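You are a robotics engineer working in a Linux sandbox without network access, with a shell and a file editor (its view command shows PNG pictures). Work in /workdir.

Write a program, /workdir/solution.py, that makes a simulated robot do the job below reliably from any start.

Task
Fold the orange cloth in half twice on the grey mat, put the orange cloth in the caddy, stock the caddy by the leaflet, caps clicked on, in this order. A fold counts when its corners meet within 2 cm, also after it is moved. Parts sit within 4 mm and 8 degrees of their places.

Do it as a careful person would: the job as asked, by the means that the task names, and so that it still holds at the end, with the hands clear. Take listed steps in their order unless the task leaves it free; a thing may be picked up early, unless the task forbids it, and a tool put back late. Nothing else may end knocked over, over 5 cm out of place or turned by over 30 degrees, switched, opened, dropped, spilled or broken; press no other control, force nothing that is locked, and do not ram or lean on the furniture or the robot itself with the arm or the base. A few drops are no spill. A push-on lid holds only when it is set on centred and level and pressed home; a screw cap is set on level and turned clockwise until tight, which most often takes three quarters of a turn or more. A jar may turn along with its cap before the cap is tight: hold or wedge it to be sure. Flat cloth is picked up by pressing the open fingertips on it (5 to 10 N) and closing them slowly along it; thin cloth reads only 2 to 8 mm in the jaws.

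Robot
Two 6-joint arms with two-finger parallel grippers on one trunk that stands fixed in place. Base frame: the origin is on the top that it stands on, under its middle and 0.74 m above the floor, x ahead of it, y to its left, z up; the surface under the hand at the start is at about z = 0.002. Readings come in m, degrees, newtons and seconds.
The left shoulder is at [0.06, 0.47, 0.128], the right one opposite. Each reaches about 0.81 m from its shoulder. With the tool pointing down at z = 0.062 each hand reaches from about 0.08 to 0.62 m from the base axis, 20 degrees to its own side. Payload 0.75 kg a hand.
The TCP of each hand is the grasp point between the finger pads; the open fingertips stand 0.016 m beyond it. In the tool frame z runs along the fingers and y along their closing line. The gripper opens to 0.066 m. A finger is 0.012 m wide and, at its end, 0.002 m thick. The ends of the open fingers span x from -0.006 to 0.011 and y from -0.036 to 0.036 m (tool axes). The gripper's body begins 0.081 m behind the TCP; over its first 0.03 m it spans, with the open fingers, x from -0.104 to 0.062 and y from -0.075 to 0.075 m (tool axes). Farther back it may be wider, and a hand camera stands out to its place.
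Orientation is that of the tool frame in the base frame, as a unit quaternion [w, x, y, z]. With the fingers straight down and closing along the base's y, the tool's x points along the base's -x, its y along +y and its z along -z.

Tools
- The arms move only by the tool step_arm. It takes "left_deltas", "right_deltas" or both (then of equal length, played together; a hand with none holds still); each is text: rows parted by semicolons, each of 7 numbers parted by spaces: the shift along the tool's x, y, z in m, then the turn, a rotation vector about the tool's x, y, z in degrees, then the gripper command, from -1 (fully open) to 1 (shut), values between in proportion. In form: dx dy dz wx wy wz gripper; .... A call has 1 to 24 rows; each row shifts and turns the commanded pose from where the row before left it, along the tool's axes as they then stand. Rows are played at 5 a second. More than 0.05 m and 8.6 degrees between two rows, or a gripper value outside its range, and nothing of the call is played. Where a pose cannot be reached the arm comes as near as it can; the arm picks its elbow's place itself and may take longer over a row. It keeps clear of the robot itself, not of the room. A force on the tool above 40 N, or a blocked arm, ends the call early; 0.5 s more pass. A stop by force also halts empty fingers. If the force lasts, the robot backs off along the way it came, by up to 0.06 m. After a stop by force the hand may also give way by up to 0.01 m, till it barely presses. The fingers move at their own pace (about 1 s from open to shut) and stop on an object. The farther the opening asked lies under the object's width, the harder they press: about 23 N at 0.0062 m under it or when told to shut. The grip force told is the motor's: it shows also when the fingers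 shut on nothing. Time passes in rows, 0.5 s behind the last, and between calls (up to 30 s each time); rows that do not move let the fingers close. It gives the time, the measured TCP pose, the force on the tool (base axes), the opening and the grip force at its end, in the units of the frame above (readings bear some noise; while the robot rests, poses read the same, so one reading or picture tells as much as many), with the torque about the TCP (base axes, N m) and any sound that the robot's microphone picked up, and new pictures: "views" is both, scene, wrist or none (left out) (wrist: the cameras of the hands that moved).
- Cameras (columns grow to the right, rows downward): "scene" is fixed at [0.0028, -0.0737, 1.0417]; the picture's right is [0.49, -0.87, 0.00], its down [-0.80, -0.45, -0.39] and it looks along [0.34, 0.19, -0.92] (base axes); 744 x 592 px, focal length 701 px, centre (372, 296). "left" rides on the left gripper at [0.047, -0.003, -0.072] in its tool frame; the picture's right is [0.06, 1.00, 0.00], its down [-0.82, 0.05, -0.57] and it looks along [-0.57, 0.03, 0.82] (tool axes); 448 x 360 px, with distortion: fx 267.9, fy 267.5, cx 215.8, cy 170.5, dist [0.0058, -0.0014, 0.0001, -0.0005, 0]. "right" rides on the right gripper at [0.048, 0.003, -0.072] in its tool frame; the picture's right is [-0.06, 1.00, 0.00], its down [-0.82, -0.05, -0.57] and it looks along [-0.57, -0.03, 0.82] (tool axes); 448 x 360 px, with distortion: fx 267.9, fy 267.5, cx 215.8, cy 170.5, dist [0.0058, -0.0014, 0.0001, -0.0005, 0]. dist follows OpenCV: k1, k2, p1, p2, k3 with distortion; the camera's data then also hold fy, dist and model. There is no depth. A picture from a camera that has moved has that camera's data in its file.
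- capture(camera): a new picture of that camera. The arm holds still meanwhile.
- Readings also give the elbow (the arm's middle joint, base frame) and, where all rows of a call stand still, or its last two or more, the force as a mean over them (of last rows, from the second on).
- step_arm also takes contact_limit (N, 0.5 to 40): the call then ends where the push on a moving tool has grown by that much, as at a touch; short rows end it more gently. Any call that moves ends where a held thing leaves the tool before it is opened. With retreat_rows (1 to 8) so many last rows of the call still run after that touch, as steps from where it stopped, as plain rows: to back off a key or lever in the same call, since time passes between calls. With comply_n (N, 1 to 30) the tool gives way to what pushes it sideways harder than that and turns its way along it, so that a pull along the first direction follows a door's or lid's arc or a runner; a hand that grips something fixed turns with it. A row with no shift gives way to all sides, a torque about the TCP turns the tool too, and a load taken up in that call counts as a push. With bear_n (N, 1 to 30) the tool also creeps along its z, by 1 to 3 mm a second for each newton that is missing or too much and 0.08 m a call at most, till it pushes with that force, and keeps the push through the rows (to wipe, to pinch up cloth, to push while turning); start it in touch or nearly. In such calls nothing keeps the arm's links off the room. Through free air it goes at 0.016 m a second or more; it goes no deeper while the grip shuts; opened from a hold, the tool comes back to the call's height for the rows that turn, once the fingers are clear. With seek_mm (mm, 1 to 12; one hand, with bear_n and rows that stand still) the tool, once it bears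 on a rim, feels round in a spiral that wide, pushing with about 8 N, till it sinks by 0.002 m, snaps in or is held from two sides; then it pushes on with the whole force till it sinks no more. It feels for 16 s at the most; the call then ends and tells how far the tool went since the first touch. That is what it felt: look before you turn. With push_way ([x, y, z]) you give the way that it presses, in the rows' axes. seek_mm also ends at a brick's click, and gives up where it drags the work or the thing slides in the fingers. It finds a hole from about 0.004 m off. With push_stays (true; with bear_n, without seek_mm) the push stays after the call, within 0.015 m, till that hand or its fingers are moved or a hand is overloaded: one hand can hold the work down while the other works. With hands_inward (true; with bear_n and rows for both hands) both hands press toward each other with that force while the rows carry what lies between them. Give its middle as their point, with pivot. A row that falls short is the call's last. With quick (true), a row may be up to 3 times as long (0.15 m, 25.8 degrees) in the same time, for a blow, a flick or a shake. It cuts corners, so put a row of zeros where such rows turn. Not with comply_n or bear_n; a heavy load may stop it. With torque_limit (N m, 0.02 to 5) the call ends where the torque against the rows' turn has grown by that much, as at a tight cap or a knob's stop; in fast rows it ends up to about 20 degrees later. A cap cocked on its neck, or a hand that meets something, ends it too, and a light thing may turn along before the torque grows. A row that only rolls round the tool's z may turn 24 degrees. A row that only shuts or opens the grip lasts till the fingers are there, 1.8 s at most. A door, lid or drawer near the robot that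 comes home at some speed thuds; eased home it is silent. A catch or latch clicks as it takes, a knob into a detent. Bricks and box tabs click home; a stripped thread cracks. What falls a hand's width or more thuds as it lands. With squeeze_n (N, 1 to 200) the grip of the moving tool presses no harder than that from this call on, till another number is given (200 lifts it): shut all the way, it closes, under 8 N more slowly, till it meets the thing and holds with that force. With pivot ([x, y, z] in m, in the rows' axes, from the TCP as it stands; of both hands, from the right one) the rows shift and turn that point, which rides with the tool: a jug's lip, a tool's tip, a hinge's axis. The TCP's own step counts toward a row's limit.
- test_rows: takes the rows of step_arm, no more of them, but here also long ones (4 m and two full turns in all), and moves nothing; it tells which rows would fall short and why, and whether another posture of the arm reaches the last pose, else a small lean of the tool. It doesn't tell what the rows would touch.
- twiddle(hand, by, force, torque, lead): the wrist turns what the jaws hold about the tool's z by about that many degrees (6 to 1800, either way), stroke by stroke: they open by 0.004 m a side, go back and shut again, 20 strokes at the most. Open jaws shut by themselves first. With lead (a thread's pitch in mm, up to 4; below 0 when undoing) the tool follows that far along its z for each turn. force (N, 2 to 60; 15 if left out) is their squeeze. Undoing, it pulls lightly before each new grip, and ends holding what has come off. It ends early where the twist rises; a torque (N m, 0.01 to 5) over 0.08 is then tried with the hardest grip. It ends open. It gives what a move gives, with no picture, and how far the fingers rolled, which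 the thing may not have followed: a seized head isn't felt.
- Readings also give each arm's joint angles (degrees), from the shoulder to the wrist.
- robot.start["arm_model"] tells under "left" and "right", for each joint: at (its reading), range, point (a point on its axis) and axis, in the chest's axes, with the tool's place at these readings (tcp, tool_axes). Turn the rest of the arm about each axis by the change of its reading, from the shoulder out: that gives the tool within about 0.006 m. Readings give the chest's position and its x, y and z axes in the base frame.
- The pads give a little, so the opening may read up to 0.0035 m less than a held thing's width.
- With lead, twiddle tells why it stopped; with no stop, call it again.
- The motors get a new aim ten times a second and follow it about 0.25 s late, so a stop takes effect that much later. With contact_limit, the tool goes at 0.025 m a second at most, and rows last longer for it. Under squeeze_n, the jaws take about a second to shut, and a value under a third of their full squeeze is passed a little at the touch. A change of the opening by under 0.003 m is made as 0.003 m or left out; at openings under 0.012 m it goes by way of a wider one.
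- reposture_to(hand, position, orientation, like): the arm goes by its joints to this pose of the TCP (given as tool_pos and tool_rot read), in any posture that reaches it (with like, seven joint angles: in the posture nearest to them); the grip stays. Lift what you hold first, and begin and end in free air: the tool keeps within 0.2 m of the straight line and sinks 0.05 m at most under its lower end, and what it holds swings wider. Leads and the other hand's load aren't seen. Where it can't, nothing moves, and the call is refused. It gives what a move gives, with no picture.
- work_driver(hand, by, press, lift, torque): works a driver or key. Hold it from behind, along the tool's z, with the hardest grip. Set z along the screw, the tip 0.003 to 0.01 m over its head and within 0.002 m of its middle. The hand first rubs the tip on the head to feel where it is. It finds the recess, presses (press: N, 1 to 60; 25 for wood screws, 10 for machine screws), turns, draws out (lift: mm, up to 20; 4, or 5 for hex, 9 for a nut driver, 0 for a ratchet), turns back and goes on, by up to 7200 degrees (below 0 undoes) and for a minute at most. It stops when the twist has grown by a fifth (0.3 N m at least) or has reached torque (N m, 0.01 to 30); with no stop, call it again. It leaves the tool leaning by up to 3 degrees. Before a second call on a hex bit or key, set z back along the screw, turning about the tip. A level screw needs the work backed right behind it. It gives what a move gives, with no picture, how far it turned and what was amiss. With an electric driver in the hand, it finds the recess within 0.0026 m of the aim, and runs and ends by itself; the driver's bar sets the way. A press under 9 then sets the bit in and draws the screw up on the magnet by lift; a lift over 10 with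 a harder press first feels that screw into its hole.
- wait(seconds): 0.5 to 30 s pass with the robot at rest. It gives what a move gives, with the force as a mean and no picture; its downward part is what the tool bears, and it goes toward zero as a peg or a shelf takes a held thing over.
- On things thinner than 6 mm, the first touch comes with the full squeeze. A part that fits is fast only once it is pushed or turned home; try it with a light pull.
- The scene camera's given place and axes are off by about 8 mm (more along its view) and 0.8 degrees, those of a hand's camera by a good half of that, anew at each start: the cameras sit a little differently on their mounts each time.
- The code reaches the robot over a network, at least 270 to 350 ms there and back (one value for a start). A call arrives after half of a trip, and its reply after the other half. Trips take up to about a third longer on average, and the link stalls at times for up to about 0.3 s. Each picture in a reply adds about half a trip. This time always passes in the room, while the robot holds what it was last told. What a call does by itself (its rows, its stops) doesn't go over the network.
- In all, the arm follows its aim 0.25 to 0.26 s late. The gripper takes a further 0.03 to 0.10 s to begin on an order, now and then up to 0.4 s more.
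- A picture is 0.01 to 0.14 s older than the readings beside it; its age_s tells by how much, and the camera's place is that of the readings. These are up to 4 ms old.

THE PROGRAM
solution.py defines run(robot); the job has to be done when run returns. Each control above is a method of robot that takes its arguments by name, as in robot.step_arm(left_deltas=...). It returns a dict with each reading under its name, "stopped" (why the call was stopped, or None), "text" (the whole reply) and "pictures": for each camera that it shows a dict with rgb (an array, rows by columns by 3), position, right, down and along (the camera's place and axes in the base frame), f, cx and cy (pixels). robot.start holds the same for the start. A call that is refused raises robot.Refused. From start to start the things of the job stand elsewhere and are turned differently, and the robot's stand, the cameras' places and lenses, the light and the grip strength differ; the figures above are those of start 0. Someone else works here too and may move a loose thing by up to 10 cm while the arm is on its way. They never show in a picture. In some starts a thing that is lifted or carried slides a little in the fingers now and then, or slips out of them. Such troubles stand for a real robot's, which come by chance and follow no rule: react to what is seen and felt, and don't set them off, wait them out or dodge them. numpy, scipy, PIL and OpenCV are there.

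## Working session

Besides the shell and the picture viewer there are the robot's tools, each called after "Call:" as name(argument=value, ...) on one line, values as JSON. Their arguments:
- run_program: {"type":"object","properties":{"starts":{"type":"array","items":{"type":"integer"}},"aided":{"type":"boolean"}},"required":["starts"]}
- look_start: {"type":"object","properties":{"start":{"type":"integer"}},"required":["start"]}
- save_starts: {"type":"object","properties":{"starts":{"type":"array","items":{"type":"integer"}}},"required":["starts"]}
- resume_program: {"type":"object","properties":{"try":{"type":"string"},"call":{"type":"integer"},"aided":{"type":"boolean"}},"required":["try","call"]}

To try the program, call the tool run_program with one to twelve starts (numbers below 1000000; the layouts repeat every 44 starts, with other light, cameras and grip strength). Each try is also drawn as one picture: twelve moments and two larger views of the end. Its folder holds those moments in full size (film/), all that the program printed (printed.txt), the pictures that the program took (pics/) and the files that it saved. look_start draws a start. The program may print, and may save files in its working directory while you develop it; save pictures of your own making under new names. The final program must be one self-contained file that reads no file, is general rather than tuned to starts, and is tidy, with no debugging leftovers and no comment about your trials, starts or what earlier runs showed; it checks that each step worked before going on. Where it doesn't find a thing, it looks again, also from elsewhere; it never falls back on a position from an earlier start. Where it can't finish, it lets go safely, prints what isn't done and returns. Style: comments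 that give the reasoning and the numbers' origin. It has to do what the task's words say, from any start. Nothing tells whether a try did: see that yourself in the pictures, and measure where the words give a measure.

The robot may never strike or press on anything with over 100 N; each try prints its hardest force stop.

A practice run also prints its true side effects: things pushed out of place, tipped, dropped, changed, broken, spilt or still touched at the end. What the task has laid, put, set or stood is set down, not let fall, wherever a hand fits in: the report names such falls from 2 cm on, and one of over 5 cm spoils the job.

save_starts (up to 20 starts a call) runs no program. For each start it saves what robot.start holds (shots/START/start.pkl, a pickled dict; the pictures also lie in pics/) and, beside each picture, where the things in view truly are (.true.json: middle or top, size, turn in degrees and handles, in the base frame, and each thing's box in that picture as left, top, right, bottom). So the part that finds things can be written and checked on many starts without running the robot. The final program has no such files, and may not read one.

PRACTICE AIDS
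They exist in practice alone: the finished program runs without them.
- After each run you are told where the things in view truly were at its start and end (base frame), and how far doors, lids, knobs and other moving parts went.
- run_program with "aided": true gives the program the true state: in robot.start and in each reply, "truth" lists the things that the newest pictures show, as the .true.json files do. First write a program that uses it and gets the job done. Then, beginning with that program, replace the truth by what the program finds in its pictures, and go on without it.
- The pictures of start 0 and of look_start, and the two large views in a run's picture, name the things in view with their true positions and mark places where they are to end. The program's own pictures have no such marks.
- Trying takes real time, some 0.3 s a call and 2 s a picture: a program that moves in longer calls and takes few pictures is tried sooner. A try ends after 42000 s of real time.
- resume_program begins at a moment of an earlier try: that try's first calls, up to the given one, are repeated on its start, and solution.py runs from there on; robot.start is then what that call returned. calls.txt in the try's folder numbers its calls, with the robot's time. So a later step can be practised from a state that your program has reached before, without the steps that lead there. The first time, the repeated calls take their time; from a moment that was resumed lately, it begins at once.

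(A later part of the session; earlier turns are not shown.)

View /workdir/dev/v/a.png

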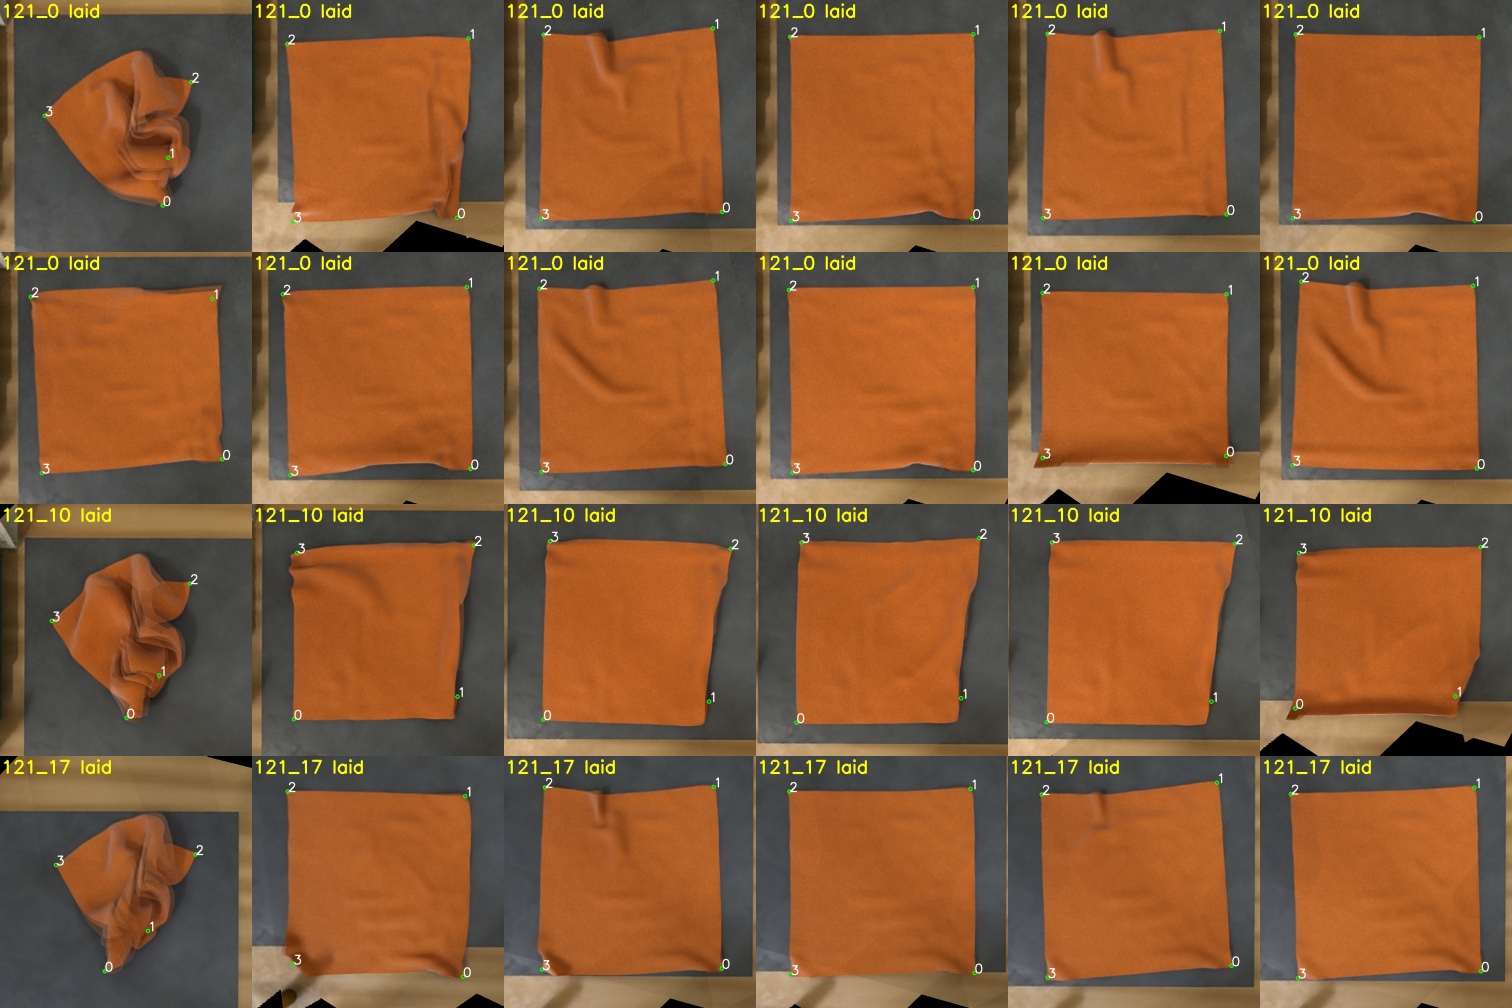

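```bash
cd /workdir && wc -l src/*.py && cat src/g_fold.py
```

```text
   171 src/a_kin.py
   475 src/b_view.py
   216 src/c_arm.py
   168 src/d_room.py
   180 src/e_find.py
   165 src/f_sheet.py
   208 src/g_cloth.py
   363 src/g_fold.py
   326 src/h_stock.py
    26 src/i_run.py
  2298 total
# ---------------------------------------------------------------------------------------------
# Spreading and folding
# ---------------------------------------------------------------------------------------------

def spread(arms, room, sheet, handled):
    """Hang the cloth by two neighbouring corners and lay it out, so that it trails as it lay.

    Gives the way that it was laid, 1 for ahead and -1 for back, or 0 if no such corners are in reach.
    handled: where the last tries pinched it or left its held corners; others are tried first.
    """
    options = []
    for doubt, ends in sheet.hems():
        for (left, right), way in zip(itertools.permutations(ends), (-1, 1)):
            turn = abs(wrap(heading(left[0] - right[0]) - 90))
            again = [sum(norm(corner - p) < 0.03 for p in handled) for corner, _, _ in ends]
            if turn < 100:
                options.append((doubt + turn / 10 + 30 * sum(again) + 150 * min(again), way, {"left": left, "right": right}))
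    for doubt, way, corners in sorted((option for option in options if option[0] < 330), key=lambda option: option[0])[:6]:
        # The hem is held a little taut, and laid 0.02 beyond its place, which the tug takes back.
        ends = {side: work_place(room.world) + [way * (SIDE / 2 + 0.02), sign * (SIDE / 2 - 0.007), 0]
                for side, sign in zip(SHOULDER, (1, -1))}
        choices = {side: corner_choices(at_height(p, CLOTH_Z), along, across) for side, (p, along, across) in corners.items()}
        turns = {side: wrap(along - corners[side][1]) for side, along in zip(SHOULDER, (-90, 90))}
        plan = plan_laying(room, choices, PINCH, ends, turns, 90 - 90 * way, glide(SIDE - 0.03, 0.04))
        if plan:
            dbg_pair(doubt, corners, way)  #DBG
            if take(arms, sheet, plan[0], PINCH):
                lay(arms, plan, 0.034)
                handled[:] = ends.values()
            else:
                handled += [corner for corner, _, _ in corners.values()]
            return way
    return 0


def toss(arms, room, sheet, count):
    """Hang the cloth by one point and draw it out over the mat, which turns other corners up."""
    place = work_place(room.world)
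    points = [sheet.rim[k] + toward(inward) * 0.03 for _, k, inward in sheet.peaks()[:4]] + [sheet.middle]
    for way, p, side in itertools.product(np.roll([-60, 70, -90, 40], -count), points, ("right", "left")):
        choices = [(0, at_height(p, CLOTH_Z), (yaw, lean, 0)) for yaw in range(-180, 180, 20) for lean in LEANS]
        plan = plan_laying(room, {side: choices}, PINCH, {side: place + toward(way) * 0.13}, {side: 0}, way, glide(0.28, 0))
        if plan:
            dbg("## toss", side)  #DBG
            if take(arms, sheet, plan[0], PINCH):
                lay(arms, plan, 0.034)
            return
    raise Trouble("the cloth lies out of reach")


def tug(arms, room, sheet, way):
    """Draw the cloth by two corners ahead (way 1) or back (-1); that unrolls the hem which trails.

    Shut fingertips do it by friction, as a pinch would roll another hem. They also go apart as far
    as the corners are short of the cloth's width. Says whether the corners are in reach.
    """
    frame = sheet.frame(0)
    outward = {"left": 90 - 45 * way, "right": 45 * way - 90}
    corners = {side: sheet.nearest(frame[k] + toward(outward[side]) * 0.02)
               for side, k in zip(SHOULDER, (0, 3) if way > 0 else (1, 2))}
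    across = corners["left"] - corners["right"]
    apart = unit(across) * np.clip(SIDE + 0.001 - norm(across), 0, 0.03) / 2
    stance = best_stance(room, {side: [(0, at_height(p - toward(outward[side]) * 0.016, CLOTH_Z), (yaw, lean, 0))
                                       for yaw in range(0, 360, 20) for lean in LEANS]
                                for side, p in corners.items()}, 0, (0, 0.05))
    dbg_plan([stance])  #DBG
    if stance and come_down(arms, sheet, stance, 0):
        # The stroke takes them 0.02 past the work place, which keeps them short of the parts.
        ahead = work_place(room.world)[0] - np.mean([p[0] for p in corners.values()])
        stroke = np.clip(SIDE / 2 + 0.02 + way * ahead, 0.025, 0.065)
        tracks = arms.track({side: [shifted(arms, side, toward(0) * way * stroke + apart * sign)]
                             for side, sign in zip(SHOULDER, (1, -1))}, 0.008)
        arms.play({side: [(arms.joints(side), 0)] * 4 + track + track[-1:] for side, track in tracks.items()}, bear_n=4)
        rise(arms, stance)
    return bool(stance)


def strip_places(world):
    """Frames where the strip may be laid, the best first.

    Both hands have to reach its far end, so it lies as far left as it may: on the mat, and with
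    room for a finger between the far end of its crease and the caddy.
    """
    mat = world.pose("mat")[0]
    edge = mat[1] + MAT_HALF[0] - 0.006
    for way, less in sorted(itertools.product((84, 78, 90, 72, 96), np.arange(0, 0.06, 0.008)),
                            key=lambda option: abs(option[0] - 83) + 400 * option[1]):
        length, width = toward(way - 90) * SIDE, toward(way) * (SIDE / 2 + 0.005)
        frame = np.array([width, 0 * width, length, length + width])
        ahead = mat[0] - MAT_HALF[1] + 0.016 - frame[:, 0].min()
        left = min(edge - frame[:, 1].max(), min(0.015, caddy_side(world) - 0.056) - frame[3, 1])
        yield frame + [ahead, left - less, MAT_TOP]


def fold_first(arms, room, sheet):
    """Both ends of the crease to be are pinched, so that the cloth hangs doubled, and it is laid down so."""
    frame = sheet.frame(0)
    # The near half comes to lie on top, and would come out 0.006 too long if pinched at the middle.
    points = {side: (frame[near] + frame[far]) / 2 + unit(frame[near] - frame[far]) * less
              for side, near, far, less in (("left", 1, 0, 0.0035), ("right", 2, 3, 0.002))}
    choices = {}
    for side, other in itertools.permutations(points):
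        inward = heading(points[other] - points[side])
        edge = sheet.edge(points[side] + toward(inward) * 0.05, inward + 180)
        choices[side] = edge_choices(at_height(edge, CLOTH_Z), inward)
    line = choices["left"][0][1] - choices["right"][0][1]
    for strip in strip_places(room.world):
        along, across = strip_axes(strip)
        if not all(plan_second(room, strip + [0.004, off, 0]) for off in (0.006, -0.006)):
            continue
        turn = wrap(heading(along) - heading(line))
        middle = (strip[0] + strip[3]) / 2 - across * 0.015     # the crease falls beyond the fingers
        ends = {side: middle + sign * along * norm(line) / 2 for side, sign in zip(SHOULDER, (1, -1))}
        plan = plan_laying(room, choices, PINCH, ends, dict.fromkeys(SHOULDER, turn), heading(across), glide(SIDE / 2, 0.05))
        if plan:
            dbg("## way", round(heading(across)), (strip[[0, 3], :2] * 1e3).round().astype(int).tolist())  #DBG
            if take(arms, sheet, plan[0], PINCH, at_hems=True):
                lay(arms, plan)
            return
    raise Trouble("there is no room to fold the cloth")


GU=.016;GV=.027;LV=.042;PAT=.018;CZ=.016;CI=.03;CO=0;RZ=.016;WS=.009;CS=.007;CJ=.06


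def strip_axes(frame):
    """Along the strip toward the robot, and across it from the hems to the crease."""
    near_crease, near_hems, far_hems, far_crease = frame
    return unit(near_hems - far_hems + near_crease - far_crease), unit(near_crease - near_hems + far_crease - far_hems)


def inner_finger(place):
    """Where the left hand's nip holds the upper layer."""
    tip, (yaw, _, _) = place
    return tip + toward(yaw - 90) * NIP / 2


def plan_page(room, frame, held):
    """Routes on which the hands turn the strip's far half over like a page, or None.

    The right one banks, so that what it holds is nearly turned over, and the left one tilts away
    from it as the parts leave room. They stop short by as much cloth as lies in and round their fingers.
    """
    def usable(side, pose):
        return reachable(side, *pose) and room.clearance(pose, 0.04) > 0.012

    def beside(other, back, z, ahead):
        tip = at_height(frame[0] - across * 0.012 - along * (back + (held - frame[3]) @ along - 0.01), z)
        tilts = sorted(itertools.product(range(0, 41, 8), range(2, 45, 8)), key=lambda t: t[0] + abs(t[1] - 35))
        poses = (tip_pose(tip, (heading(-along), ahead - less, -tilt)) for less, tilt in tilts)
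        return next((pose for pose in poses if usable("left", pose) and hands_gap({"left": pose, "right": other}) > 0.012), None)

    along, across = strip_axes(frame)
    for bank, lean in ((40, 0), (36, 5), (30, 10)):
        right = [tip_pose(at_height(frame[1] + across * GU - along * back, z), (heading(across), lean + more, -bank * share))
                 for back, z, more, share in ((0.21, 0.06, 28, -0.25), (0.16, 0.088, 24, 0), (0.115, 0.085, 18, 0.35),
                                              (0.07, 0.055, 6, 0.85), (GV + 0.005, 0.03, 0, 1), (GV, RZ, 0, 1))]
        if all(usable("right", pose) for pose in right):
            left = [beside(other, *stop) for other, stop in zip(right, (
                (0.185, 0.074, 15), (0.15, 0.083, 8), (0.11, 0.08, 0), (0.07, 0.054, -4), (LV + 0.005, 0.031, -5), (LV, 0.02, -5)))]
            if all(left):
                return {"left": left, "right": right}
    return None


def plan_second(room, frame):
    """The left hand's stance at the far end of the crease, and the routes of plan_page(); or None."""
    along, across = strip_axes(frame)
    # The crease is a loop about 0.01 high, which the views from the hems' side show 0.004 too far out.
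    choices = [(2 * off + 1000 * inset + 3 * max(0, bank - 6), frame[3] + along * inset - across * 0.004, (heading(-along) - off, lean, -bank))
               for inset in (0.014, 0.022) for off in (0, 10, 20, 30) for lean in range(0, 46, 5) for bank in (0, 6, 12, 18)]
    stance = best_stance(room, {"left": choices}, NIP, (0, 0.05))
    page = stance and plan_page(room, frame, inner_finger(stance["left"]))
    dbg_second(stance, page)  #DBG
    return page and (stance, page)


def wall_route(frame, stance, turned):
    """The left hand's arc about the diagonal from the far hems' corner, to 5 degrees past upright."""
    along, across = strip_axes(frame)
    diagonal, outward = unit(along + across), unit(across - along)
    tip = inner_finger(stance) + along * 0.005
    foot = frame[2] + diagonal * ((tip - frame[2]) @ diagonal) - outward * WS
    radius = (tip - foot) @ outward - 0.008     # the cloth bends round rather than sharply
    route = [tip_pose(at_height(tip, 0.018), stance[1])]
    for angle, (_, R) in zip(np.radians(np.linspace(25, 95, 5)), between("left", route[0], turned, np.linspace(0.2, 1, 5))):
        route.append((foot + radius * (outward * np.cos(angle) + UP * np.sin(angle)) - R @ TIP, R))
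    return route


def clamp_wall(arms, frame):
    """Lower the right hand's jaws round the wall near its foot, and shut them. Says whether they hold two layers.

    The inner finger must not touch what lies on the mat, or it drags the upper layer along.
    """
    along, across = strip_axes(frame)
    diagonal, foot = unit(along + across), frame[2] + unit(along - across) * (CO + WS)
    for inset in (CI, CI + 0.008):
        outside, stance = ({"right": (foot + diagonal * way, (heading(diagonal), 35, 0))} for way in (0.006, inset))
        arms.jaws["right"] = CJ
        arms.move("right", raised(outside, 0.07)["right"], rest=1)
        arms.move("right", raised(stance, CZ + 0.014)["right"], step=0.01, rest=1)
        arms.settle(raised(stance, CZ + 0.008), 0.002, 2)
        arms.move("right", raised(stance, CZ)["right"], rest=1)
        dbg_snap(arms, "down"); dbg_rel(arms, "down")  #DBG
        shut_shifting(arms, "right", unit(along - across) * CS)
        dbg("pinch", arms.opening("left"), arms.opening("right")); dbg_rel(arms, "shut")  #DBG
        if arms.opening("right") > 0.0018:
            return True
        arms.set_jaws({"right": CJ}, rows=2)
    rise(arms, ["right"], 0.15)
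    return False


def fold_second(arms, room, sheet):
    """A pinch takes only the layer on top. So the left hand lifts the far end by the crease, till it
    stands like a wall along a diagonal; there the right hand can take both layers by their faces."""
    frame = sheet.frame(FOLD_WAY) + UP * MAT_TOP
    along, across = strip_axes(frame)
    dbg_rel(arms, "start", heading(across))  #DBG
    plan = plan_second(room, frame)
    if not plan:
        return
    stance, page = plan
    dbg_plan([stance])  #DBG
    arms.jaws["right"] = CJ
    travel(arms, {"right": tip_pose(at_height(frame[2], SAFE_Z), (heading(along + across), 35, 0))})
    if not come_down(arms, sheet, stance, NIP, 0.005):
        return
    dbg_more(arms, "astride", "left")  #DBG
    if not nip(arms, "left", toward(stance["left"][1][0] - 90)):
        return let_go(arms, stance)
    dbg_more(arms, "nipped", "left")  #DBG
    wall = wall_route(frame, stance["left"], page["left"][0])
    arms.move("left", wall[0], rest=1)
    arms.move("left", *wall[1:], step=0.01, rest=1)
    dbg_more(arms, "wall", "left")  #DBG
    if not (holds_cloth(arms, "left") and clamp_wall(arms, frame)):
        arms.move("left", *wall[-2::-1], step=0.01)
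        return let_go(arms, stance)
    arms.move_all({side: route[:-1] for side, route in page.items()}, step=0.012, rest=1)
    arms.move_all({side: route[-1:] for side, route in page.items()}, step=0.006, rest=1)
    dbg_rel(arms, "low"); dbg_snap(arms, "low"); dbg("pinch", [arms.opening(s) for s in SHOULDER], arms.tip("right")[2].round(4))  #DBG

    # Half-open jaws would drag the flap along. They open wide, with the lower finger staying where it is.
    arms.set_jaws({"left": NIP, "right": 0.012})
    track = arms.track({"right": [shifted(arms, "right", unit(UP - along) * 0.013)]}, 0.0045)["right"]
    arms.play({"right": [(joints, opening) for (joints, _), opening in zip(track + track[-1:], np.linspace(0.012, 0.04, len(track) + 1))]})
    dbg_more(arms, "o40", "left")  #DBG
    arms.move_all({"left": [shifted(arms, "left", UP * z) for z in (0.02, 0.05, 0.12)],
                   "right": [shifted(arms, "right", along * way + UP * z) for way, z in ((0.03, 0), (0.035, 0.03), (0.02, 0.06))]}, step=0.01)
    dbg_rel(arms, "laid")  #DBG
    stance = {"right": (frame[1] + unit(across - along) * PAT, (heading(across - along), 0, 0))}
    arms.jaws["right"] = 0.016
    travel(arms, {"left": PARKED["left"], **raised(stance, 0.05)})
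    lower(arms, stance, 0.008)
    arms.play({"right": [(arms.joints("right"), 0.016)] * 8}, **downward(arms, "right"))
    rise(arms, stance)
    dbg_rel(arms, "patted")  #DBG


def flaws(sheet, way, length, width):
    """How far the sides are off a rectangle's, and how far its corners lie off the outline."""
    sides, gaps = sheet.shape(way)
    return sides - [length, width, length, width], gaps


def is_flat(sheet):
    sides, gaps = flaws(sheet, 0, SIDE, SIDE)
    return sheet.area > 0.98 and np.abs(sides - 0.002).max() < 0.007 and gaps.max() < 0.008


def is_strip(sheet):
    sides, gaps = flaws(sheet, FOLD_WAY, SIDE / 2 + 0.003, SIDE)
    return 0.48 < sheet.area < 0.57 and np.abs(sides - [0, 0.004, 0, 0.004]).max() < 0.018 and gaps.max() < 0.017


def is_packet(sheet):
    sides, gaps = flaws(sheet, FOLD_WAY, SIDE / 2, SIDE / 2)
    return 0.23 < sheet.area < 0.3 and np.abs(sides).max() < 0.014 and gaps.max() < 0.014


def flatten(arms, room, count):
    """Spread and tug the cloth till it lies flat and square. Gives it as it then lies."""
    way, areas, handled = 0, [], []
    for _ in range(14):
        sheet = look_at_cloth(arms)
        dbg_look(arms, sheet, 0)  #DBG
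        if is_flat(sheet):
            return sheet
        # Tugs go to and fro, the first against the way it was laid, as long as two of them gain anything.
        areas.append(sheet.area)
        if way and sheet.area > 0.86 and (len(areas) < 4 or len(areas) < 6 and areas[-1] > areas[-3] + 0.015):
            way = -way
            if tug(arms, room, sheet, way):
                continue
        way, areas = spread(arms, room, sheet, handled), []
        if not way:
            toss(arms, room, sheet, next(count))
    raise Trouble("the cloth could not be spread")


def is_stowed(sheet, world):
    """Whether it lies within the tray's walls, still about a quarter of the cloth in size."""
    beyond = np.abs(world.own("caddy", sheet.rim) - TRAY_MIDDLE)[:, :2] - TRAY_HALF
    dbg("beyond", beyond.max(0))  #DBG
    return beyond.max() < 0.01 and 0.19 < sheet.area < 0.31


SH_=.06;SA=8;SI=.015;SE=.08


def stow(arms, room, sheet):
    """Draw the packet over the tray's wall by the corner where both creases meet.

    Hung up it would curl into a cone, in which the layers part; trailing low they keep together.
    It meets the wall corner first, so that its sides ride up, and swings in line inside the tray.
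    """
    _, free, _, closed = sheet.frame(FOLD_WAY)
    trail, tray = heading(closed - free), room.world.point("caddy", TRAY_MIDDLE)
    inward = 90 + wrap(heading(room.world.pose("caddy")[1][:, 0]), 90)
    choices = [(0, at_height(closed - toward(trail) * SI, MAT_TOP), (trail + flip, lean, 0)) for flip in (90, -90) for lean in LEANS]
    stops = [at_height(closed - toward(trail) * 0.03, SH_)]
    stops += [at_height(tray + rot_z(inward - 45 + SA) @ [ahead, left, 0], z) for ahead, left, z in (
        (-0.13, 0, SH_), (-0.06, 0.003, SH_), (0, 0.006, SH_ - 0.005), (0.045, 0.009, 0.04), (SE, 0.011, 0.016))]
    for stance in good_stances(room, {"left": choices}, WIDE_NIP, (0, 0.05)):
        plan, lag = [stance], trail
        for before, tip in zip([stops[0], *stops], stops):
            # The wrist follows the packet, which swings in like a trailer on a bar of 0.12.
            step = at_height(tip - before, 0)
            lag += wrap(heading(step) - lag) * (1 - np.exp(-norm(step) / 0.12))
            plan.append(plan[-1] and carried(room, plan[-1], {"left": tip}, {"left": stance["left"][1][0] + lag - trail}))
        dbg_plan(plan)  #DBG
        if plan[-1]:
            break
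    else:
        raise Trouble("there is no way to draw the cloth into the caddy")
    travel(arms, {"right": PARKED["right"]})
    if come_down(arms, sheet, stance, WIDE_NIP, 0.006):
        if nip(arms, "left", -toward(trail)):
            dbg("pinch", arms.opening("left"))  #DBG
            for place in plan[1:]:
                arms.move("left", tip_pose(*place["left"]), step=0.01)
                dbg_trail(arms)  #DBG
        let_go(arms, stance)


def fold_and_stow(arms, room):
    """Each step starts from what a look finds; after a poor one the cloth is spread out again."""
    count = itertools.count()
    for _ in range(3):
        sheet = flatten(arms, room, count)
        for lies_ready, step in ((is_flat, fold_first), (is_strip, fold_second), (is_packet, stow)):
            for _ in range(3):
                if lies_ready(sheet):
                    step(arms, room, sheet)
                    sheet = look_at_cloth(arms, step is stow)
                    dbg_look(arms, sheet, [fold_first, fold_second, stow].index(step) + 1)  #DBG
                    if step is fold_second: dbg_ends(arms, sheet.frame(FOLD_WAY)[1:2], [FOLD_WAY - 45], 'free')  #DBG
                    if step is stow and is_stowed(sheet, room.world):
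                        return
        toss(arms, room, sheet, next(count))
    raise Trouble("the cloth is not folded and in the caddy")
```

```bash
cd /workdir && cat src/g_cloth.py
```

```text
# ---------------------------------------------------------------------------------------------
# Handling the cloth
# ---------------------------------------------------------------------------------------------

PINCH = 0.032       # a narrower pinch raises too low a pleat to hold
NIP = 0.026         # wide enough to straddle a crease
WIDE_NIP = 0.05     # and the corner of a packet
FOLD_WAY = 84       # about the heading that the first crease faces; both hands then reach both of its ends
LEANS = range(-30, 46, 5)
BANKS = (0, -15, 15, -30, 30, -45, 45)


def raised(stance, z):
    """Poses with the lowest corner of the fingertips, which are 0.01 wide, at this height."""
    return {side: tip_pose(at_height(tip, z + 0.005 * abs(np.sin(np.radians(angles[1])))), angles)
            for side, (tip, angles) in stance.items()}


def one_step(poses):
    return {side: [pose] for side, pose in poses.items()}


def shifted(arms, side, shift):
    p, R = arms.pose(side)
    return p + shift, R


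def rise(arms, sides, height=0.05):
    return arms.move_all({side: [shifted(arms, side, UP * 0.02), shifted(arms, side, UP * height)]
                          for side in sides}, step=0.012)


def downward(arms, side, force=5):
    """The options with which a call presses straight down; 5 N take hold of cloth."""
    return {"bear_n": force, "push_way": (-arms.pose(side)[1][2]).round(4).tolist()}


def lower(arms, stance, top):
    """Bring the fingertips to just over the cloth; the arms are too stiff to go further unfelt."""
    arms.move_all(one_step(raised(stance, top + 0.012)), step=0.01, rest=1)
    arms.settle(raised(stance, top + 0.008), 0.0015)
    arms.move_all(one_step(raised(stance, top + 0.004)), rest=1)


def come_down(arms, sheet, stance, opening, top=CLOTH_Z, at_hems=False):
    """Lower the hands after a close look. Gives the stance as that mends it, or None if the cloth is gone.

    Only hands at a flat hem are mended: the camera looks aslant, and so misplaces what is raised.
    """
    arms.jaws.update(dict.fromkeys(stance, opening))
    travel(arms, raised(stance, top + 0.05), look=True)
    mended = {}
    for side, (tip, angles) in stance.items():
        view = arms.view(side)
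        shift = sheet.shift_in(view, tip) if at_hems else 0
        if shift is None or not sheet.still_in(view, tip):
            dbg("## GONE")  #DBG
            return None
        mended[side] = tip + shift, angles
    lower(arms, mended, top)
    return mended


def holds_cloth(arms, side):
    """One layer reads 0.0012, a pleat 0.002 and more, and empty fingers less than 0.0005."""
    return arms.opening(side) > 0.001


def pinch(arms, side, place, inward, top, attempts=3):
    """Press and shut the lowered fingers. Where the edge slides out of them, they try further in."""
    (tip, angles), opening = place, arms.jaws[side]
    for attempt in range(attempts):
        if attempt:
            arms.jaws[side] = opening
            rise(arms, [side], 0.025)
            lower(arms, {side: (tip + toward(inward) * 0.003 * attempt, angles)}, top)
        arms.play({side: [(arms.joints(side), opening)] * 5}, squeeze_n=200, **downward(arms, side))
        # Under a limit to their squeeze the jaws shut within the one row.
        arms.play({side: [(arms.joints(side), 0)]}, squeeze_n=20, **downward(arms, side))
        dbg("pinch", side, arms.opening(side))  #DBG
        if holds_cloth(arms, side):
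            return True
    return False


def shut_shifting(arms, side, shift, **options):
    """Shut the jaws while the hand shifts. It starts a row ahead, as the arm follows later than the jaws."""
    rows = int((arms.jaws[side] + 0.002) / 0.0072) + 1
    track = arms.track({side: [shifted(arms, side, shift)]}, norm(shift) / rows)[side]
    openings = np.linspace(arms.jaws[side], 0.013, len(track))
    arms.play({side: [(joints, opening) for (joints, _), opening in zip(track, openings)]}, squeeze_n=200, **options)
    arms.play({side: [(arms.joints(side), 0)]}, squeeze_n=20, **options)


def nip(arms, side, inward):
    """Take a crease that the lowered fingers straddle. Says whether they hold it.

    The hand goes inward as the jaws close, so the finger on the cloth stays put and drags no layer
    over another.
    """
    arms.play({side: [(arms.joints(side), arms.jaws[side])] * 5}, squeeze_n=200, **downward(arms, side, 3))
    shut_shifting(arms, side, inward * (arms.jaws[side] / 2 + 0.001), **downward(arms, side, 3))
    return holds_cloth(arms, side)


def lift(arms, stance):
    """Lift the pinched cloth a little. Says whether all hands hold it; if not, all let go."""
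    if all(holds_cloth(arms, side) for side in stance):
        arms.move_all(one_step(raised(stance, 0.04)), step=0.008, tied=True)
        if all(holds_cloth(arms, side) for side in stance):
            return True
    dbg("## MISS", [arms.opening(side) for side in stance])  #DBG
    arms.move_all(one_step(raised(stance, 0.014)), step=0.008, tied=True)
    let_go(arms, stance)
    return False


def take(arms, sheet, stance, opening, top=CLOTH_Z, at_hems=False):
    """Come down, pinch and lift. Says whether all hands hold the cloth."""
    stance = come_down(arms, sheet, stance, opening, top, at_hems)
    if not stance:
        return False
    for side, place in stance.items():
        pinch(arms, side, place, heading(sheet.middle - place[0]), top)
    return lift(arms, stance)


def let_go(arms, sides, opening=0.026):
    arms.set_jaws(dict.fromkeys(sides, opening), rows=2)
    rise(arms, sides)


def swung(before, after):
    """Routes from stance to stance. Two hands go round their middle, which keeps the cloth taut."""
    steps = np.linspace(0, 1, 7)
    routes = {side: between(side, tip_pose(*before[side]), tip_pose(*after[side]), steps) for side in after}
    if len(routes) == 2:
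        tips = [np.array([p + R @ TIP for p, R in routes[side]]) for side in SHOULDER]
        lines = tips[0] - tips[1]
        slack = (np.linspace(norm(lines[0]), norm(lines[-1]), len(steps)) - norm(lines))[:, None] * unit(lines)
        for side, sign in zip(SHOULDER, (1, -1)):
            routes[side] = [(p + sign * gap / 2, R) for (p, R), gap in zip(routes[side], slack)]
    return {side: route[1:] for side, route in routes.items()}


def lay(arms, plan, opening=0.026):
    """Follow a plan of plan_laying() and let go. If one hand loses the cloth, the other lays it down."""
    paces = [(0.015, 2), (0.015, 4)] + [(0.012, 0)] * (len(plan) - 4) + [(0.006, 1)]   # the rests calm its swing
    for k, (step, rest) in enumerate(paces, 1):
        routes = swung(plan[1], plan[2]) if k == 2 else {side: [tip_pose(*place)] for side, place in plan[k].items()}
        if not (arms.move_all(routes, step=step, rest=rest, tied=True)
                or arms.move_all({side: route[-1:] for side, route in routes.items()}, step=step, rest=rest, tied=True)):
            dbg("## STOP", arms.reply["stopped"])  #DBG
            break
        dbg_leg(arms, k)  #DBG
    dbg("laid with", [arms.opening(side) for side in plan[0]], [arms.reply[side + "_contact_force"] for side in plan[0]])  #DBG
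    let_go(arms, plan[0], opening)


def corner_choices(corner, along, across):
    """Pinches at a corner with the pleat along one edge, so that it sends no wave into the cloth."""
    tip = corner + toward(along) * 0.009 + toward(across) * (PINCH / 2 + 0.004)
    return [(2 * abs(off), tip, (along + flip + off, lean, 0))
            for flip in (0, 180) for off in range(-48, 49, 8) for lean in LEANS]


def edge_choices(edge, inward):
    """Pinches whose pleat runs inward from an edge."""
    return [(3 * abs(off), edge + toward(inward) * 0.01, (inward + flip + off, lean, 0))
            for flip in (0, 180) for off in (0, -6, 6, -12, 12) for lean in LEANS]


def carried(room, before, tips, yaws):
    """The next stance: at these places, at about these yaws and tilted as need be.

    No wrist may pass the end of its range: it would roll back the long way and wring the cloth.
    """
    choices = {}
    for side, (_, (yaw, *tilt)) in before.items():
        roll = wrist_roll(side, before[side]) - (yaws[side] - yaw)
        places = [(2 * abs(off) + np.hypot(lean - tilt[0], bank - tilt[1]), tips[side], (yaws[side] + off, lean, bank))
                  for off in (0, -12, 12, -24, 24) for lean in LEANS for bank in {tilt[1], *BANKS}]
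        choices[side] = [choice for choice in places if abs(wrist_roll(side, choice[1:]) - roll) < 130]
    return best_stance(room, choices, 0)


def glide(length, drag):
    """Stops (way still to go, height) that brush a hanging cloth's hem on the mat and lay it down.

    The hands go further than they sink, by drag, which sweeps the hem back and pulls it straight.
    """
    return [(length + drag, length + 0.02), (length - 0.025, length - 0.03), (0.012, 0.03), (0, 0.014)]


def plan_laying(room, choices, opening, ends, turns, way, stops):
    """Stances that pinch the cloth, lift it straight up, turn it and go along way to the ends, or None."""
    for stance in good_stances(room, choices, opening, (0, 0.05)):
        yaws = {side: angles[0] for side, (_, angles) in stance.items()}
        legs = [({side: at_height(tip, stops[0][1]) for side, (tip, _) in stance.items()}, yaws)]
        legs += [({side: at_height(end - toward(way) * back, z) for side, end in ends.items()},
                  {side: yaws[side] + turns[side] for side in stance}) for back, z in stops]
        plan = [stance]
        for tips, turned in legs:
            plan.append(plan[-1] and carried(room, plan[-1], tips, turned))
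        dbg_plan(plan)  #DBG
        if plan[-1]:
            return plan
    return None
```

```bash
cd /workdir && cat src/i_run.py src/h_stock.py
```

```text
# ---------------------------------------------------------------------------------------------
# The job
# ---------------------------------------------------------------------------------------------

def withdraw(arms):
    """Open both hands, which hold nothing aloft, and take them clear."""
    arms.set_jaws({side: max(0.026, min(arms.opening(side) + 0.012, FULL_OPENING)) for side in SHOULDER}, rows=2)
    travel(arms, PARKED)


def run(robot):
    arms = Arms(robot, World())
    room, to_do = Room(arms.world), ["cloth", *(step[0] for step in LEAFLET)]
    try:
        views = survey(arms)
        dbg_save("survey", arms)  #DBG
        find_loose(arms, room, [view for view in views if view.side == HAND][:len(SURVEY)])
        fold_and_stow(arms, room)
        to_do.remove("cloth")
        look_round(arms, room)
        for name, *place in LEAFLET:
            stock(arms, room, name, place)
            to_do.remove(name)
    except (Trouble, robot.Refused) as reason:
        print(f"Not done: {', '.join(to_do)} ({reason}).")
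    withdraw(arms)
# ---------------------------------------------------------------------------------------------
# Stocking the caddy
# ---------------------------------------------------------------------------------------------

HAND = "left"       # the parts and the caddy stand on its side
# The leaflet's steps after the cloth: (part, socket, what it goes on, its foot's height on that).
LEAFLET = (("bottle", 0, None, 0), ("blue cap", 0, "bottle", 0.072), ("blower", 1, None, 0),
           ("tube", 2, None, 0), ("black cap", 2, "tube", 0.068),
           ("pot", 3, None, 0), ("lid", 3, "pot", 0.036))
PADS = np.array([0.0, 0.0, 0.009])    # where the pads meet a part, in the tool frame


class Slipped(Exception):
    """What the hand held has left it."""


def left_view(arms, room, load=None):
    """The hand's picture, with a note of where parts cover it."""
    view = arms.view(HAND)
    view.covered = covers(view, room, room.feet)
    if load:
        view.covered |= load.part.cover(view, load.pose(view.tool))
    view.covered = grow(view.covered, 3)
    return view


def left_views(arms, room, poses, load=None):
    views = []
    for pose in poses:
        travel(arms, {HAND: pose}, look=True)
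        views.append(left_view(arms, room, load))
    return views


def note_parts(room, views, names):
    """Find these parts anew, the striking ones first."""
    for name in names:
        room.feet.pop(name, None)
    for name in (name for name in PARTS if name in names):
        foot = find_part(room, name, views)
        if foot is not None:
            room.feet[name] = foot


def find_loose(arms, room, views):
    """Find all loose parts in these views; for what stays missing, look from other sides."""
    loose = [name for name in PARTS if name not in room.stocked]
    note_parts(room, views, loose)
    missing = [name for name in loose if name not in room.feet]
    if missing:
        note_parts(room, views + left_views(arms, room, ELSEWHERE), missing)
    dbg("found", {n: (f[:2] * 1e3).round().astype(int).tolist() for n, f in room.feet.items()})  #DBG


def look_round(arms, room):
    arms.jaws[HAND] = FULL_OPENING
    find_loose(arms, room, seek_caddy(arms, room))


def seek_caddy(arms, room, load=None):
    views = []
    for poses in ([pair[HAND] for pair in SURVEY], ELSEWHERE):
        views += left_views(arms, room, poses, load)
        if caddy_in_place(room.world, views) or find_caddy(room.world, views, ("mat",)):
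            return views
    raise Trouble("the caddy was not found")


def best_yaw(room, tip, opening, skip):
    """The turn of the upright hand that leaves it most room, as far as that matters."""
    outward = heading(tip - SHOULDER[HAND])

    def cost(turn):
        poses = [tip_pose(at_height(tip, z), (outward + turn, 0, 0)) for z in (tip[2], SAFE_Z)]
        return (abs(turn) / 20 + 3000 * max(0, 0.02 - room.clearance(poses[0], opening, skip))
                + max(strain(HAND, pose) for pose in poses))
    return outward + min(range(-150, 151, 10), key=cost)


class Load:
    """A part in the fingers. own is its pose in the tool frame, with x toward the camera."""

    def __init__(self, arms, name, foot):
        self.arms, self.name, self.part, self.origin = arms, name, PARTS[name], foot
        p, R = arms.pose(HAND)
        self.own = R.T @ (foot - p) * [1, 0, 1], np.diag([1.0, -1.0, -1.0])
        self.grasped = self.own[0][0]

    def held(self):
        # The pads give by up to 0.0035 and the rubber bulb by some more.
        return self.arms.opening(HAND) > 2 * self.part.radius - 0.009

    def check(self):
        if not self.held():
            raise Slipped

    def pose(self, tool):
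        return tool[0] + tool[1] @ self.own[0], tool[1] @ self.own[1]

    def height_over(self, place):
        return self.pose(self.arms.pose(HAND))[0][2] - place[2]

    def mend(self, tool, foot):
        """Take up where the foot was seen. The grasp explains 2 mm; for more it has swung on the pads."""
        own = (foot - tool[0]) @ tool[1]
        swing = own[0] - np.clip(own[0], self.grasped - 0.002, self.grasped + 0.002)
        self.own = own, rot_y(np.degrees(swing / (own - PADS)[2])) @ np.diag([1.0, -1.0, -1.0])

    def tool_for(self, foot, yaw):
        """The tool pose that has the part upright with its foot here."""
        R = tool_rot(yaw)
        R = rot(np.degrees(np.cross(R @ self.own[1][:, 2], UP))) @ R
        return foot - R @ self.own[0], R


def descend(arms, pose, heights):
    """Down to the pose by stages. Each mends the last one's miss without turning a joint back."""
    return all(arms.move(HAND, (pose[0] + UP * h, pose[1]), step=0.012, rest=1) for h in heights)


def confirm(room, name, view):
    """The foot of a part as this view has it, if it stands about where it is expected, or None."""
    part, free, expected = PARTS[name], [unhidden(view, room, name)], room.parts()[name]
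    pose = part.fit([view], upright(expected), STANDING, free)
    dbg("see", name, ((pose[0] - expected) * 1e3).round(1), np.round(part.likeness([view], pose, free)[0], 2)); dbg_part(view, [(name, pose)], "over " + name)  #DBG
    return at_height(pose[0], expected[2]) if part.likeness([view], pose, free)[0] > 0.4 else None


def pick_up(arms, room, name):
    """Take hold of a standing part from above. Gives its Load, or None if it has to be sought."""
    part = PARTS[name]
    opening = min(2 * part.radius + 0.018, FULL_OPENING)

    def over(height, back=0.0):
        return tip_pose(room.feet[name] - toward(yaw) * back + UP * height, (yaw, 0, 0))

    # Things get moved, so it and the tall parts round it are looked at before the hand goes down.
    yaw = best_yaw(room, room.feet[name] + UP * part.grip, opening, (name,))
    arms.jaws[HAND] = FULL_OPENING
    view, = left_views(arms, room, [over(0.18, 0.04)])
    for other in ("blower", "tube", "pot", "bottle"):
        found = find_part(room, other, [view]) if other in room.feet else None
        if found is not None and norm(found - room.feet[other]) > 0.015:
            return None
    found = confirm(room, name, view)
    if found is None:
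        return None
    room.feet[name], arms.jaws[HAND] = found, opening
    if not arms.move(HAND, over(0.15), over(part.height + 0.012), look=True):
        return None
    found = confirm(room, name, arms.view(HAND))
    if found is None:
        return None
    room.feet[name] = found
    if not descend(arms, over(part.grip), (0.008, 0)):
        return None
    arms.set_jaws({HAND: 0}, look=True, squeeze_n=part.squeeze)
    load = Load(arms, name, found)
    dbg("grip", name, arms.opening(HAND), arms.reply["left_grasp_force"], (load.own[0] * 1e3).round(1)); dbg_held(arms, load)  #DBG
    if not load.held():
        arms.set_jaws({HAND: opening})
        return None
    del room.feet[name]
    return load


def arc_middle(view, centre, radius, image):
    """The middle of a level circle, from the falling edge along its side toward the camera, or None."""
    outward = np.array([toward(heading(view.at - centre) + a) for a in range(-64, 65, 8)])
    for span in (7, 4, 3):
        points = centre + radius * outward
        i, found, _ = view.find_edges(points, np.cross(UP, outward), outward, image, span, 0.25)
        if len(i) < 11:
            return None
        beyond = norm(view.on_plane(found, centre[2]) - centre) - radius
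        fit = least_squares(lambda shift: outward[i, :2] @ shift - beyond, [0, 0], loss="cauchy", f_scale=3e-4)
        centre = centre + [*fit.x, 0]
    return centre


def take_aim(arms, room, load, own, rim, skip):
    """Bring a part over its place. Gives that place as the arm has to aim at it and the hand's yaw."""
    world, part = room.world, load.part
    for _ in range(3):
        yaw = best_yaw(room, world.point("caddy", own) + UP * (part.grip + 0.008), 2 * part.radius + 0.01, skip)
        p, R = load.tool_for(world.point("caddy", own), yaw)
        view, = left_views(arms, room, [(at_height(p, SAFE_Z), R)], load)
        load.check()
        if caddy_in_place(world, [view]):
            break
        seek_caddy(arms, room, load)
    else:
        raise Trouble("the caddy does not stay in its place")
    p, R = load.tool_for(world.point("caddy", own), yaw)
    arms.move(HAND, (at_height(p, SAFE_Z), R), (p + UP * (rim + 0.018), R), look=True)
    load.check()
    view = left_view(arms, room, load)
    caddy_in_place(world, [view], CLOSE)
    return view.for_arm(world.point("caddy", own)), yaw


def feel_about(arms, load, aim, yaw, count, pitch):
    """Tool poses for so many tries round the aim, each with the part lifted clear over it first.

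    The play of a fit is finer than the arm's aim. The tries follow a sunflower's spiral.
    """
    for k in range(count):
        p, R = load.tool_for(aim + pitch * np.sqrt(k) * toward(137.5 * k), yaw)
        height = load.height_over(aim)
        if k:
            arms.push(HAND, shifted(arms, HAND, UP * 0.005), rows=2)
        arms.move(HAND, (p + UP * (height + (0.003 if k else -0.002)), R), rest=1)
        load.check()
        yield p, R


def sink(arms, load, aim, pose, heights):
    """Lower a part by stages for as long as it follows, so that it meets a rim with a few N only."""
    for height in heights:
        way = load.height_over(aim) - height
        if way > 0.002:
            arms.push(HAND, (pose[0] + UP * height, pose[1]), rows=2 + int(way / 0.006))
            dbg_at(arms, load, aim)  #DBG
        if load.height_over(aim) > height + 0.0025:
            return False
    return True


def set_in(arms, room, load, socket, aim, yaw, pitch):
    """One try at lowering a part into its socket, which leaves it half a mm of play all round."""
    # Held a little away from the camera, the foot leaves a dark gap to the socket's rim that shows where both are.
    for back in (0.002, 0.005):
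        p, R = load.tool_for(aim + toward(yaw) * back, yaw)
        arms.move(HAND, (p + UP * (SOCKET_DEPTH + 0.012), R), (p + UP * (SOCKET_DEPTH + 0.006), R), step=0.006, look=True)
        load.check()
        view = arms.view(HAND)
        mouth, foot = room.world.point("caddy", SOCKETS[socket]), load.pose(view.tool)[0]
        level = np.exp(view.light)
        level /= np.median(level[view.teal()])
        seen = arc_middle(view, mouth, SOCKET_RADII[socket], -level), arc_middle(view, foot, load.part.profile[0, 1], level)
        dbg("gap", [None if a is None else ((a - b) @ R * 1e3)[:2].round(1).tolist() for a, b in zip(seen, (mouth, foot))]); dbg_held(arms, load, SOCKETS[socket])  #DBG
        if all(middle is not None for middle in seen):
            aim = view.for_arm(seen[0] - UP * SOCKET_DEPTH)
            load.mend(view.tool, seen[1])
            break
    for p, R in feel_about(arms, load, aim, yaw, 5, pitch):
        if sink(arms, load, aim, (p, R), SOCKET_DEPTH - np.array([0.003, 0.007])):
            arms.push(HAND, (p, R), 3)
            dbg_at(arms, load, aim, 3)  #DBG
            # A part that has slid down between the fingers meets the floor that much sooner.
            if load.height_over(aim) < 0.008:
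                return True
    return False


def press_on(arms, load, aim, yaw, rim, pitch):
    """One try at pressing a cap home, which is heard as a snap."""
    descend(arms, load.tool_for(aim, yaw), (rim + 0.009, rim + 0.003))
    snaps = arms.snaps
    for k, (p, R) in enumerate(feel_about(arms, load, aim, yaw, 10, pitch)):
        # Half a mm off, a cap stops on the neck's bead, 4 to 9 mm high; much force there would twist it.
        # One that has slid in the fingers only seems to stop there, so a fair push is tried now and then.
        if sink(arms, load, aim, (p, R), (max(rim - 0.005, 0.004), 0.004, 0)) or k % 3 == 2:
            for force in (8, 13, 18, 23, 28, 33):
                short = load.height_over(aim)
                if arms.snaps > snaps or (short > 0.003 and force > 18):
                    break
                arms.push(HAND, (p + UP * short, R), force, 2)
                dbg_at(arms, load, aim, force)  #DBG
        if arms.snaps > snaps:
            return True
    return False


def put_in(arms, room, load, socket, under, seat):
    """Set a part in its socket or press a cap on. Says whether it got home."""
    part = load.part
    own = SOCKETS[socket] + UP * (seat - SOCKET_DEPTH)
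    rim = PARTS[under].height - seat if under else SOCKET_DEPTH
    for pitch in (0.0007, 0.001):
        aim, yaw = take_aim(arms, room, load, own, rim, (under,))
        if under:
            home = press_on(arms, load, aim, yaw, rim, pitch)
        else:
            home = set_in(arms, room, load, socket, aim, yaw, pitch)
        arms.push(HAND, arms.pose(HAND), rows=2)
        if home:
            arms.set_jaws({HAND: 2 * part.radius + 0.01}, rows=2)
            room.stocked[load.name] = own
        arms.move(HAND, shifted(arms, HAND, UP * (part.height - part.grip + 0.02)), step=0.012)
        if home:
            return True
    return False


def put_back(arms, room, load):
    """Stand a part where it came from. A new grasp mends whatever it did in the fingers."""
    part = load.part
    opening = min(2 * part.radius + 0.018, FULL_OPENING)
    p, R = load.tool_for(load.origin, best_yaw(room, load.origin + UP * part.grip, opening, ()))
    travel(arms, {HAND: (p + UP * 0.015, R)})
    sink(arms, load, load.origin, (p, R), (0.008, 0.003, -0.002))
    arms.set_jaws({HAND: opening}, rows=4)
    room.feet[load.name] = load.origin
    arms.move(HAND, shifted(arms, HAND, UP * (part.height - part.grip + 0.02)), step=0.012)


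def stock(arms, room, name, place):
    dbg_tag(name); dbg_save("pre" + name.replace(" ", ""), arms, feet=room.feet, stocked=room.stocked)  #DBG
    for attempt in range(5):
        if attempt or name not in room.feet:
            look_round(arms, room)
        load = name in room.feet and pick_up(arms, room, name)
        try:
            if load and put_in(arms, room, load, *place):
                dbg_result(arms, room, name)  #DBG
                return
            if load:
                put_back(arms, room, load)
        except Slipped:
            pass
        except Trouble:
            put_back(arms, room, load)
            raise
        dbg_lost(arms, name, load)  #DBG
    raise Trouble(f"the {name} is not in its place")
```

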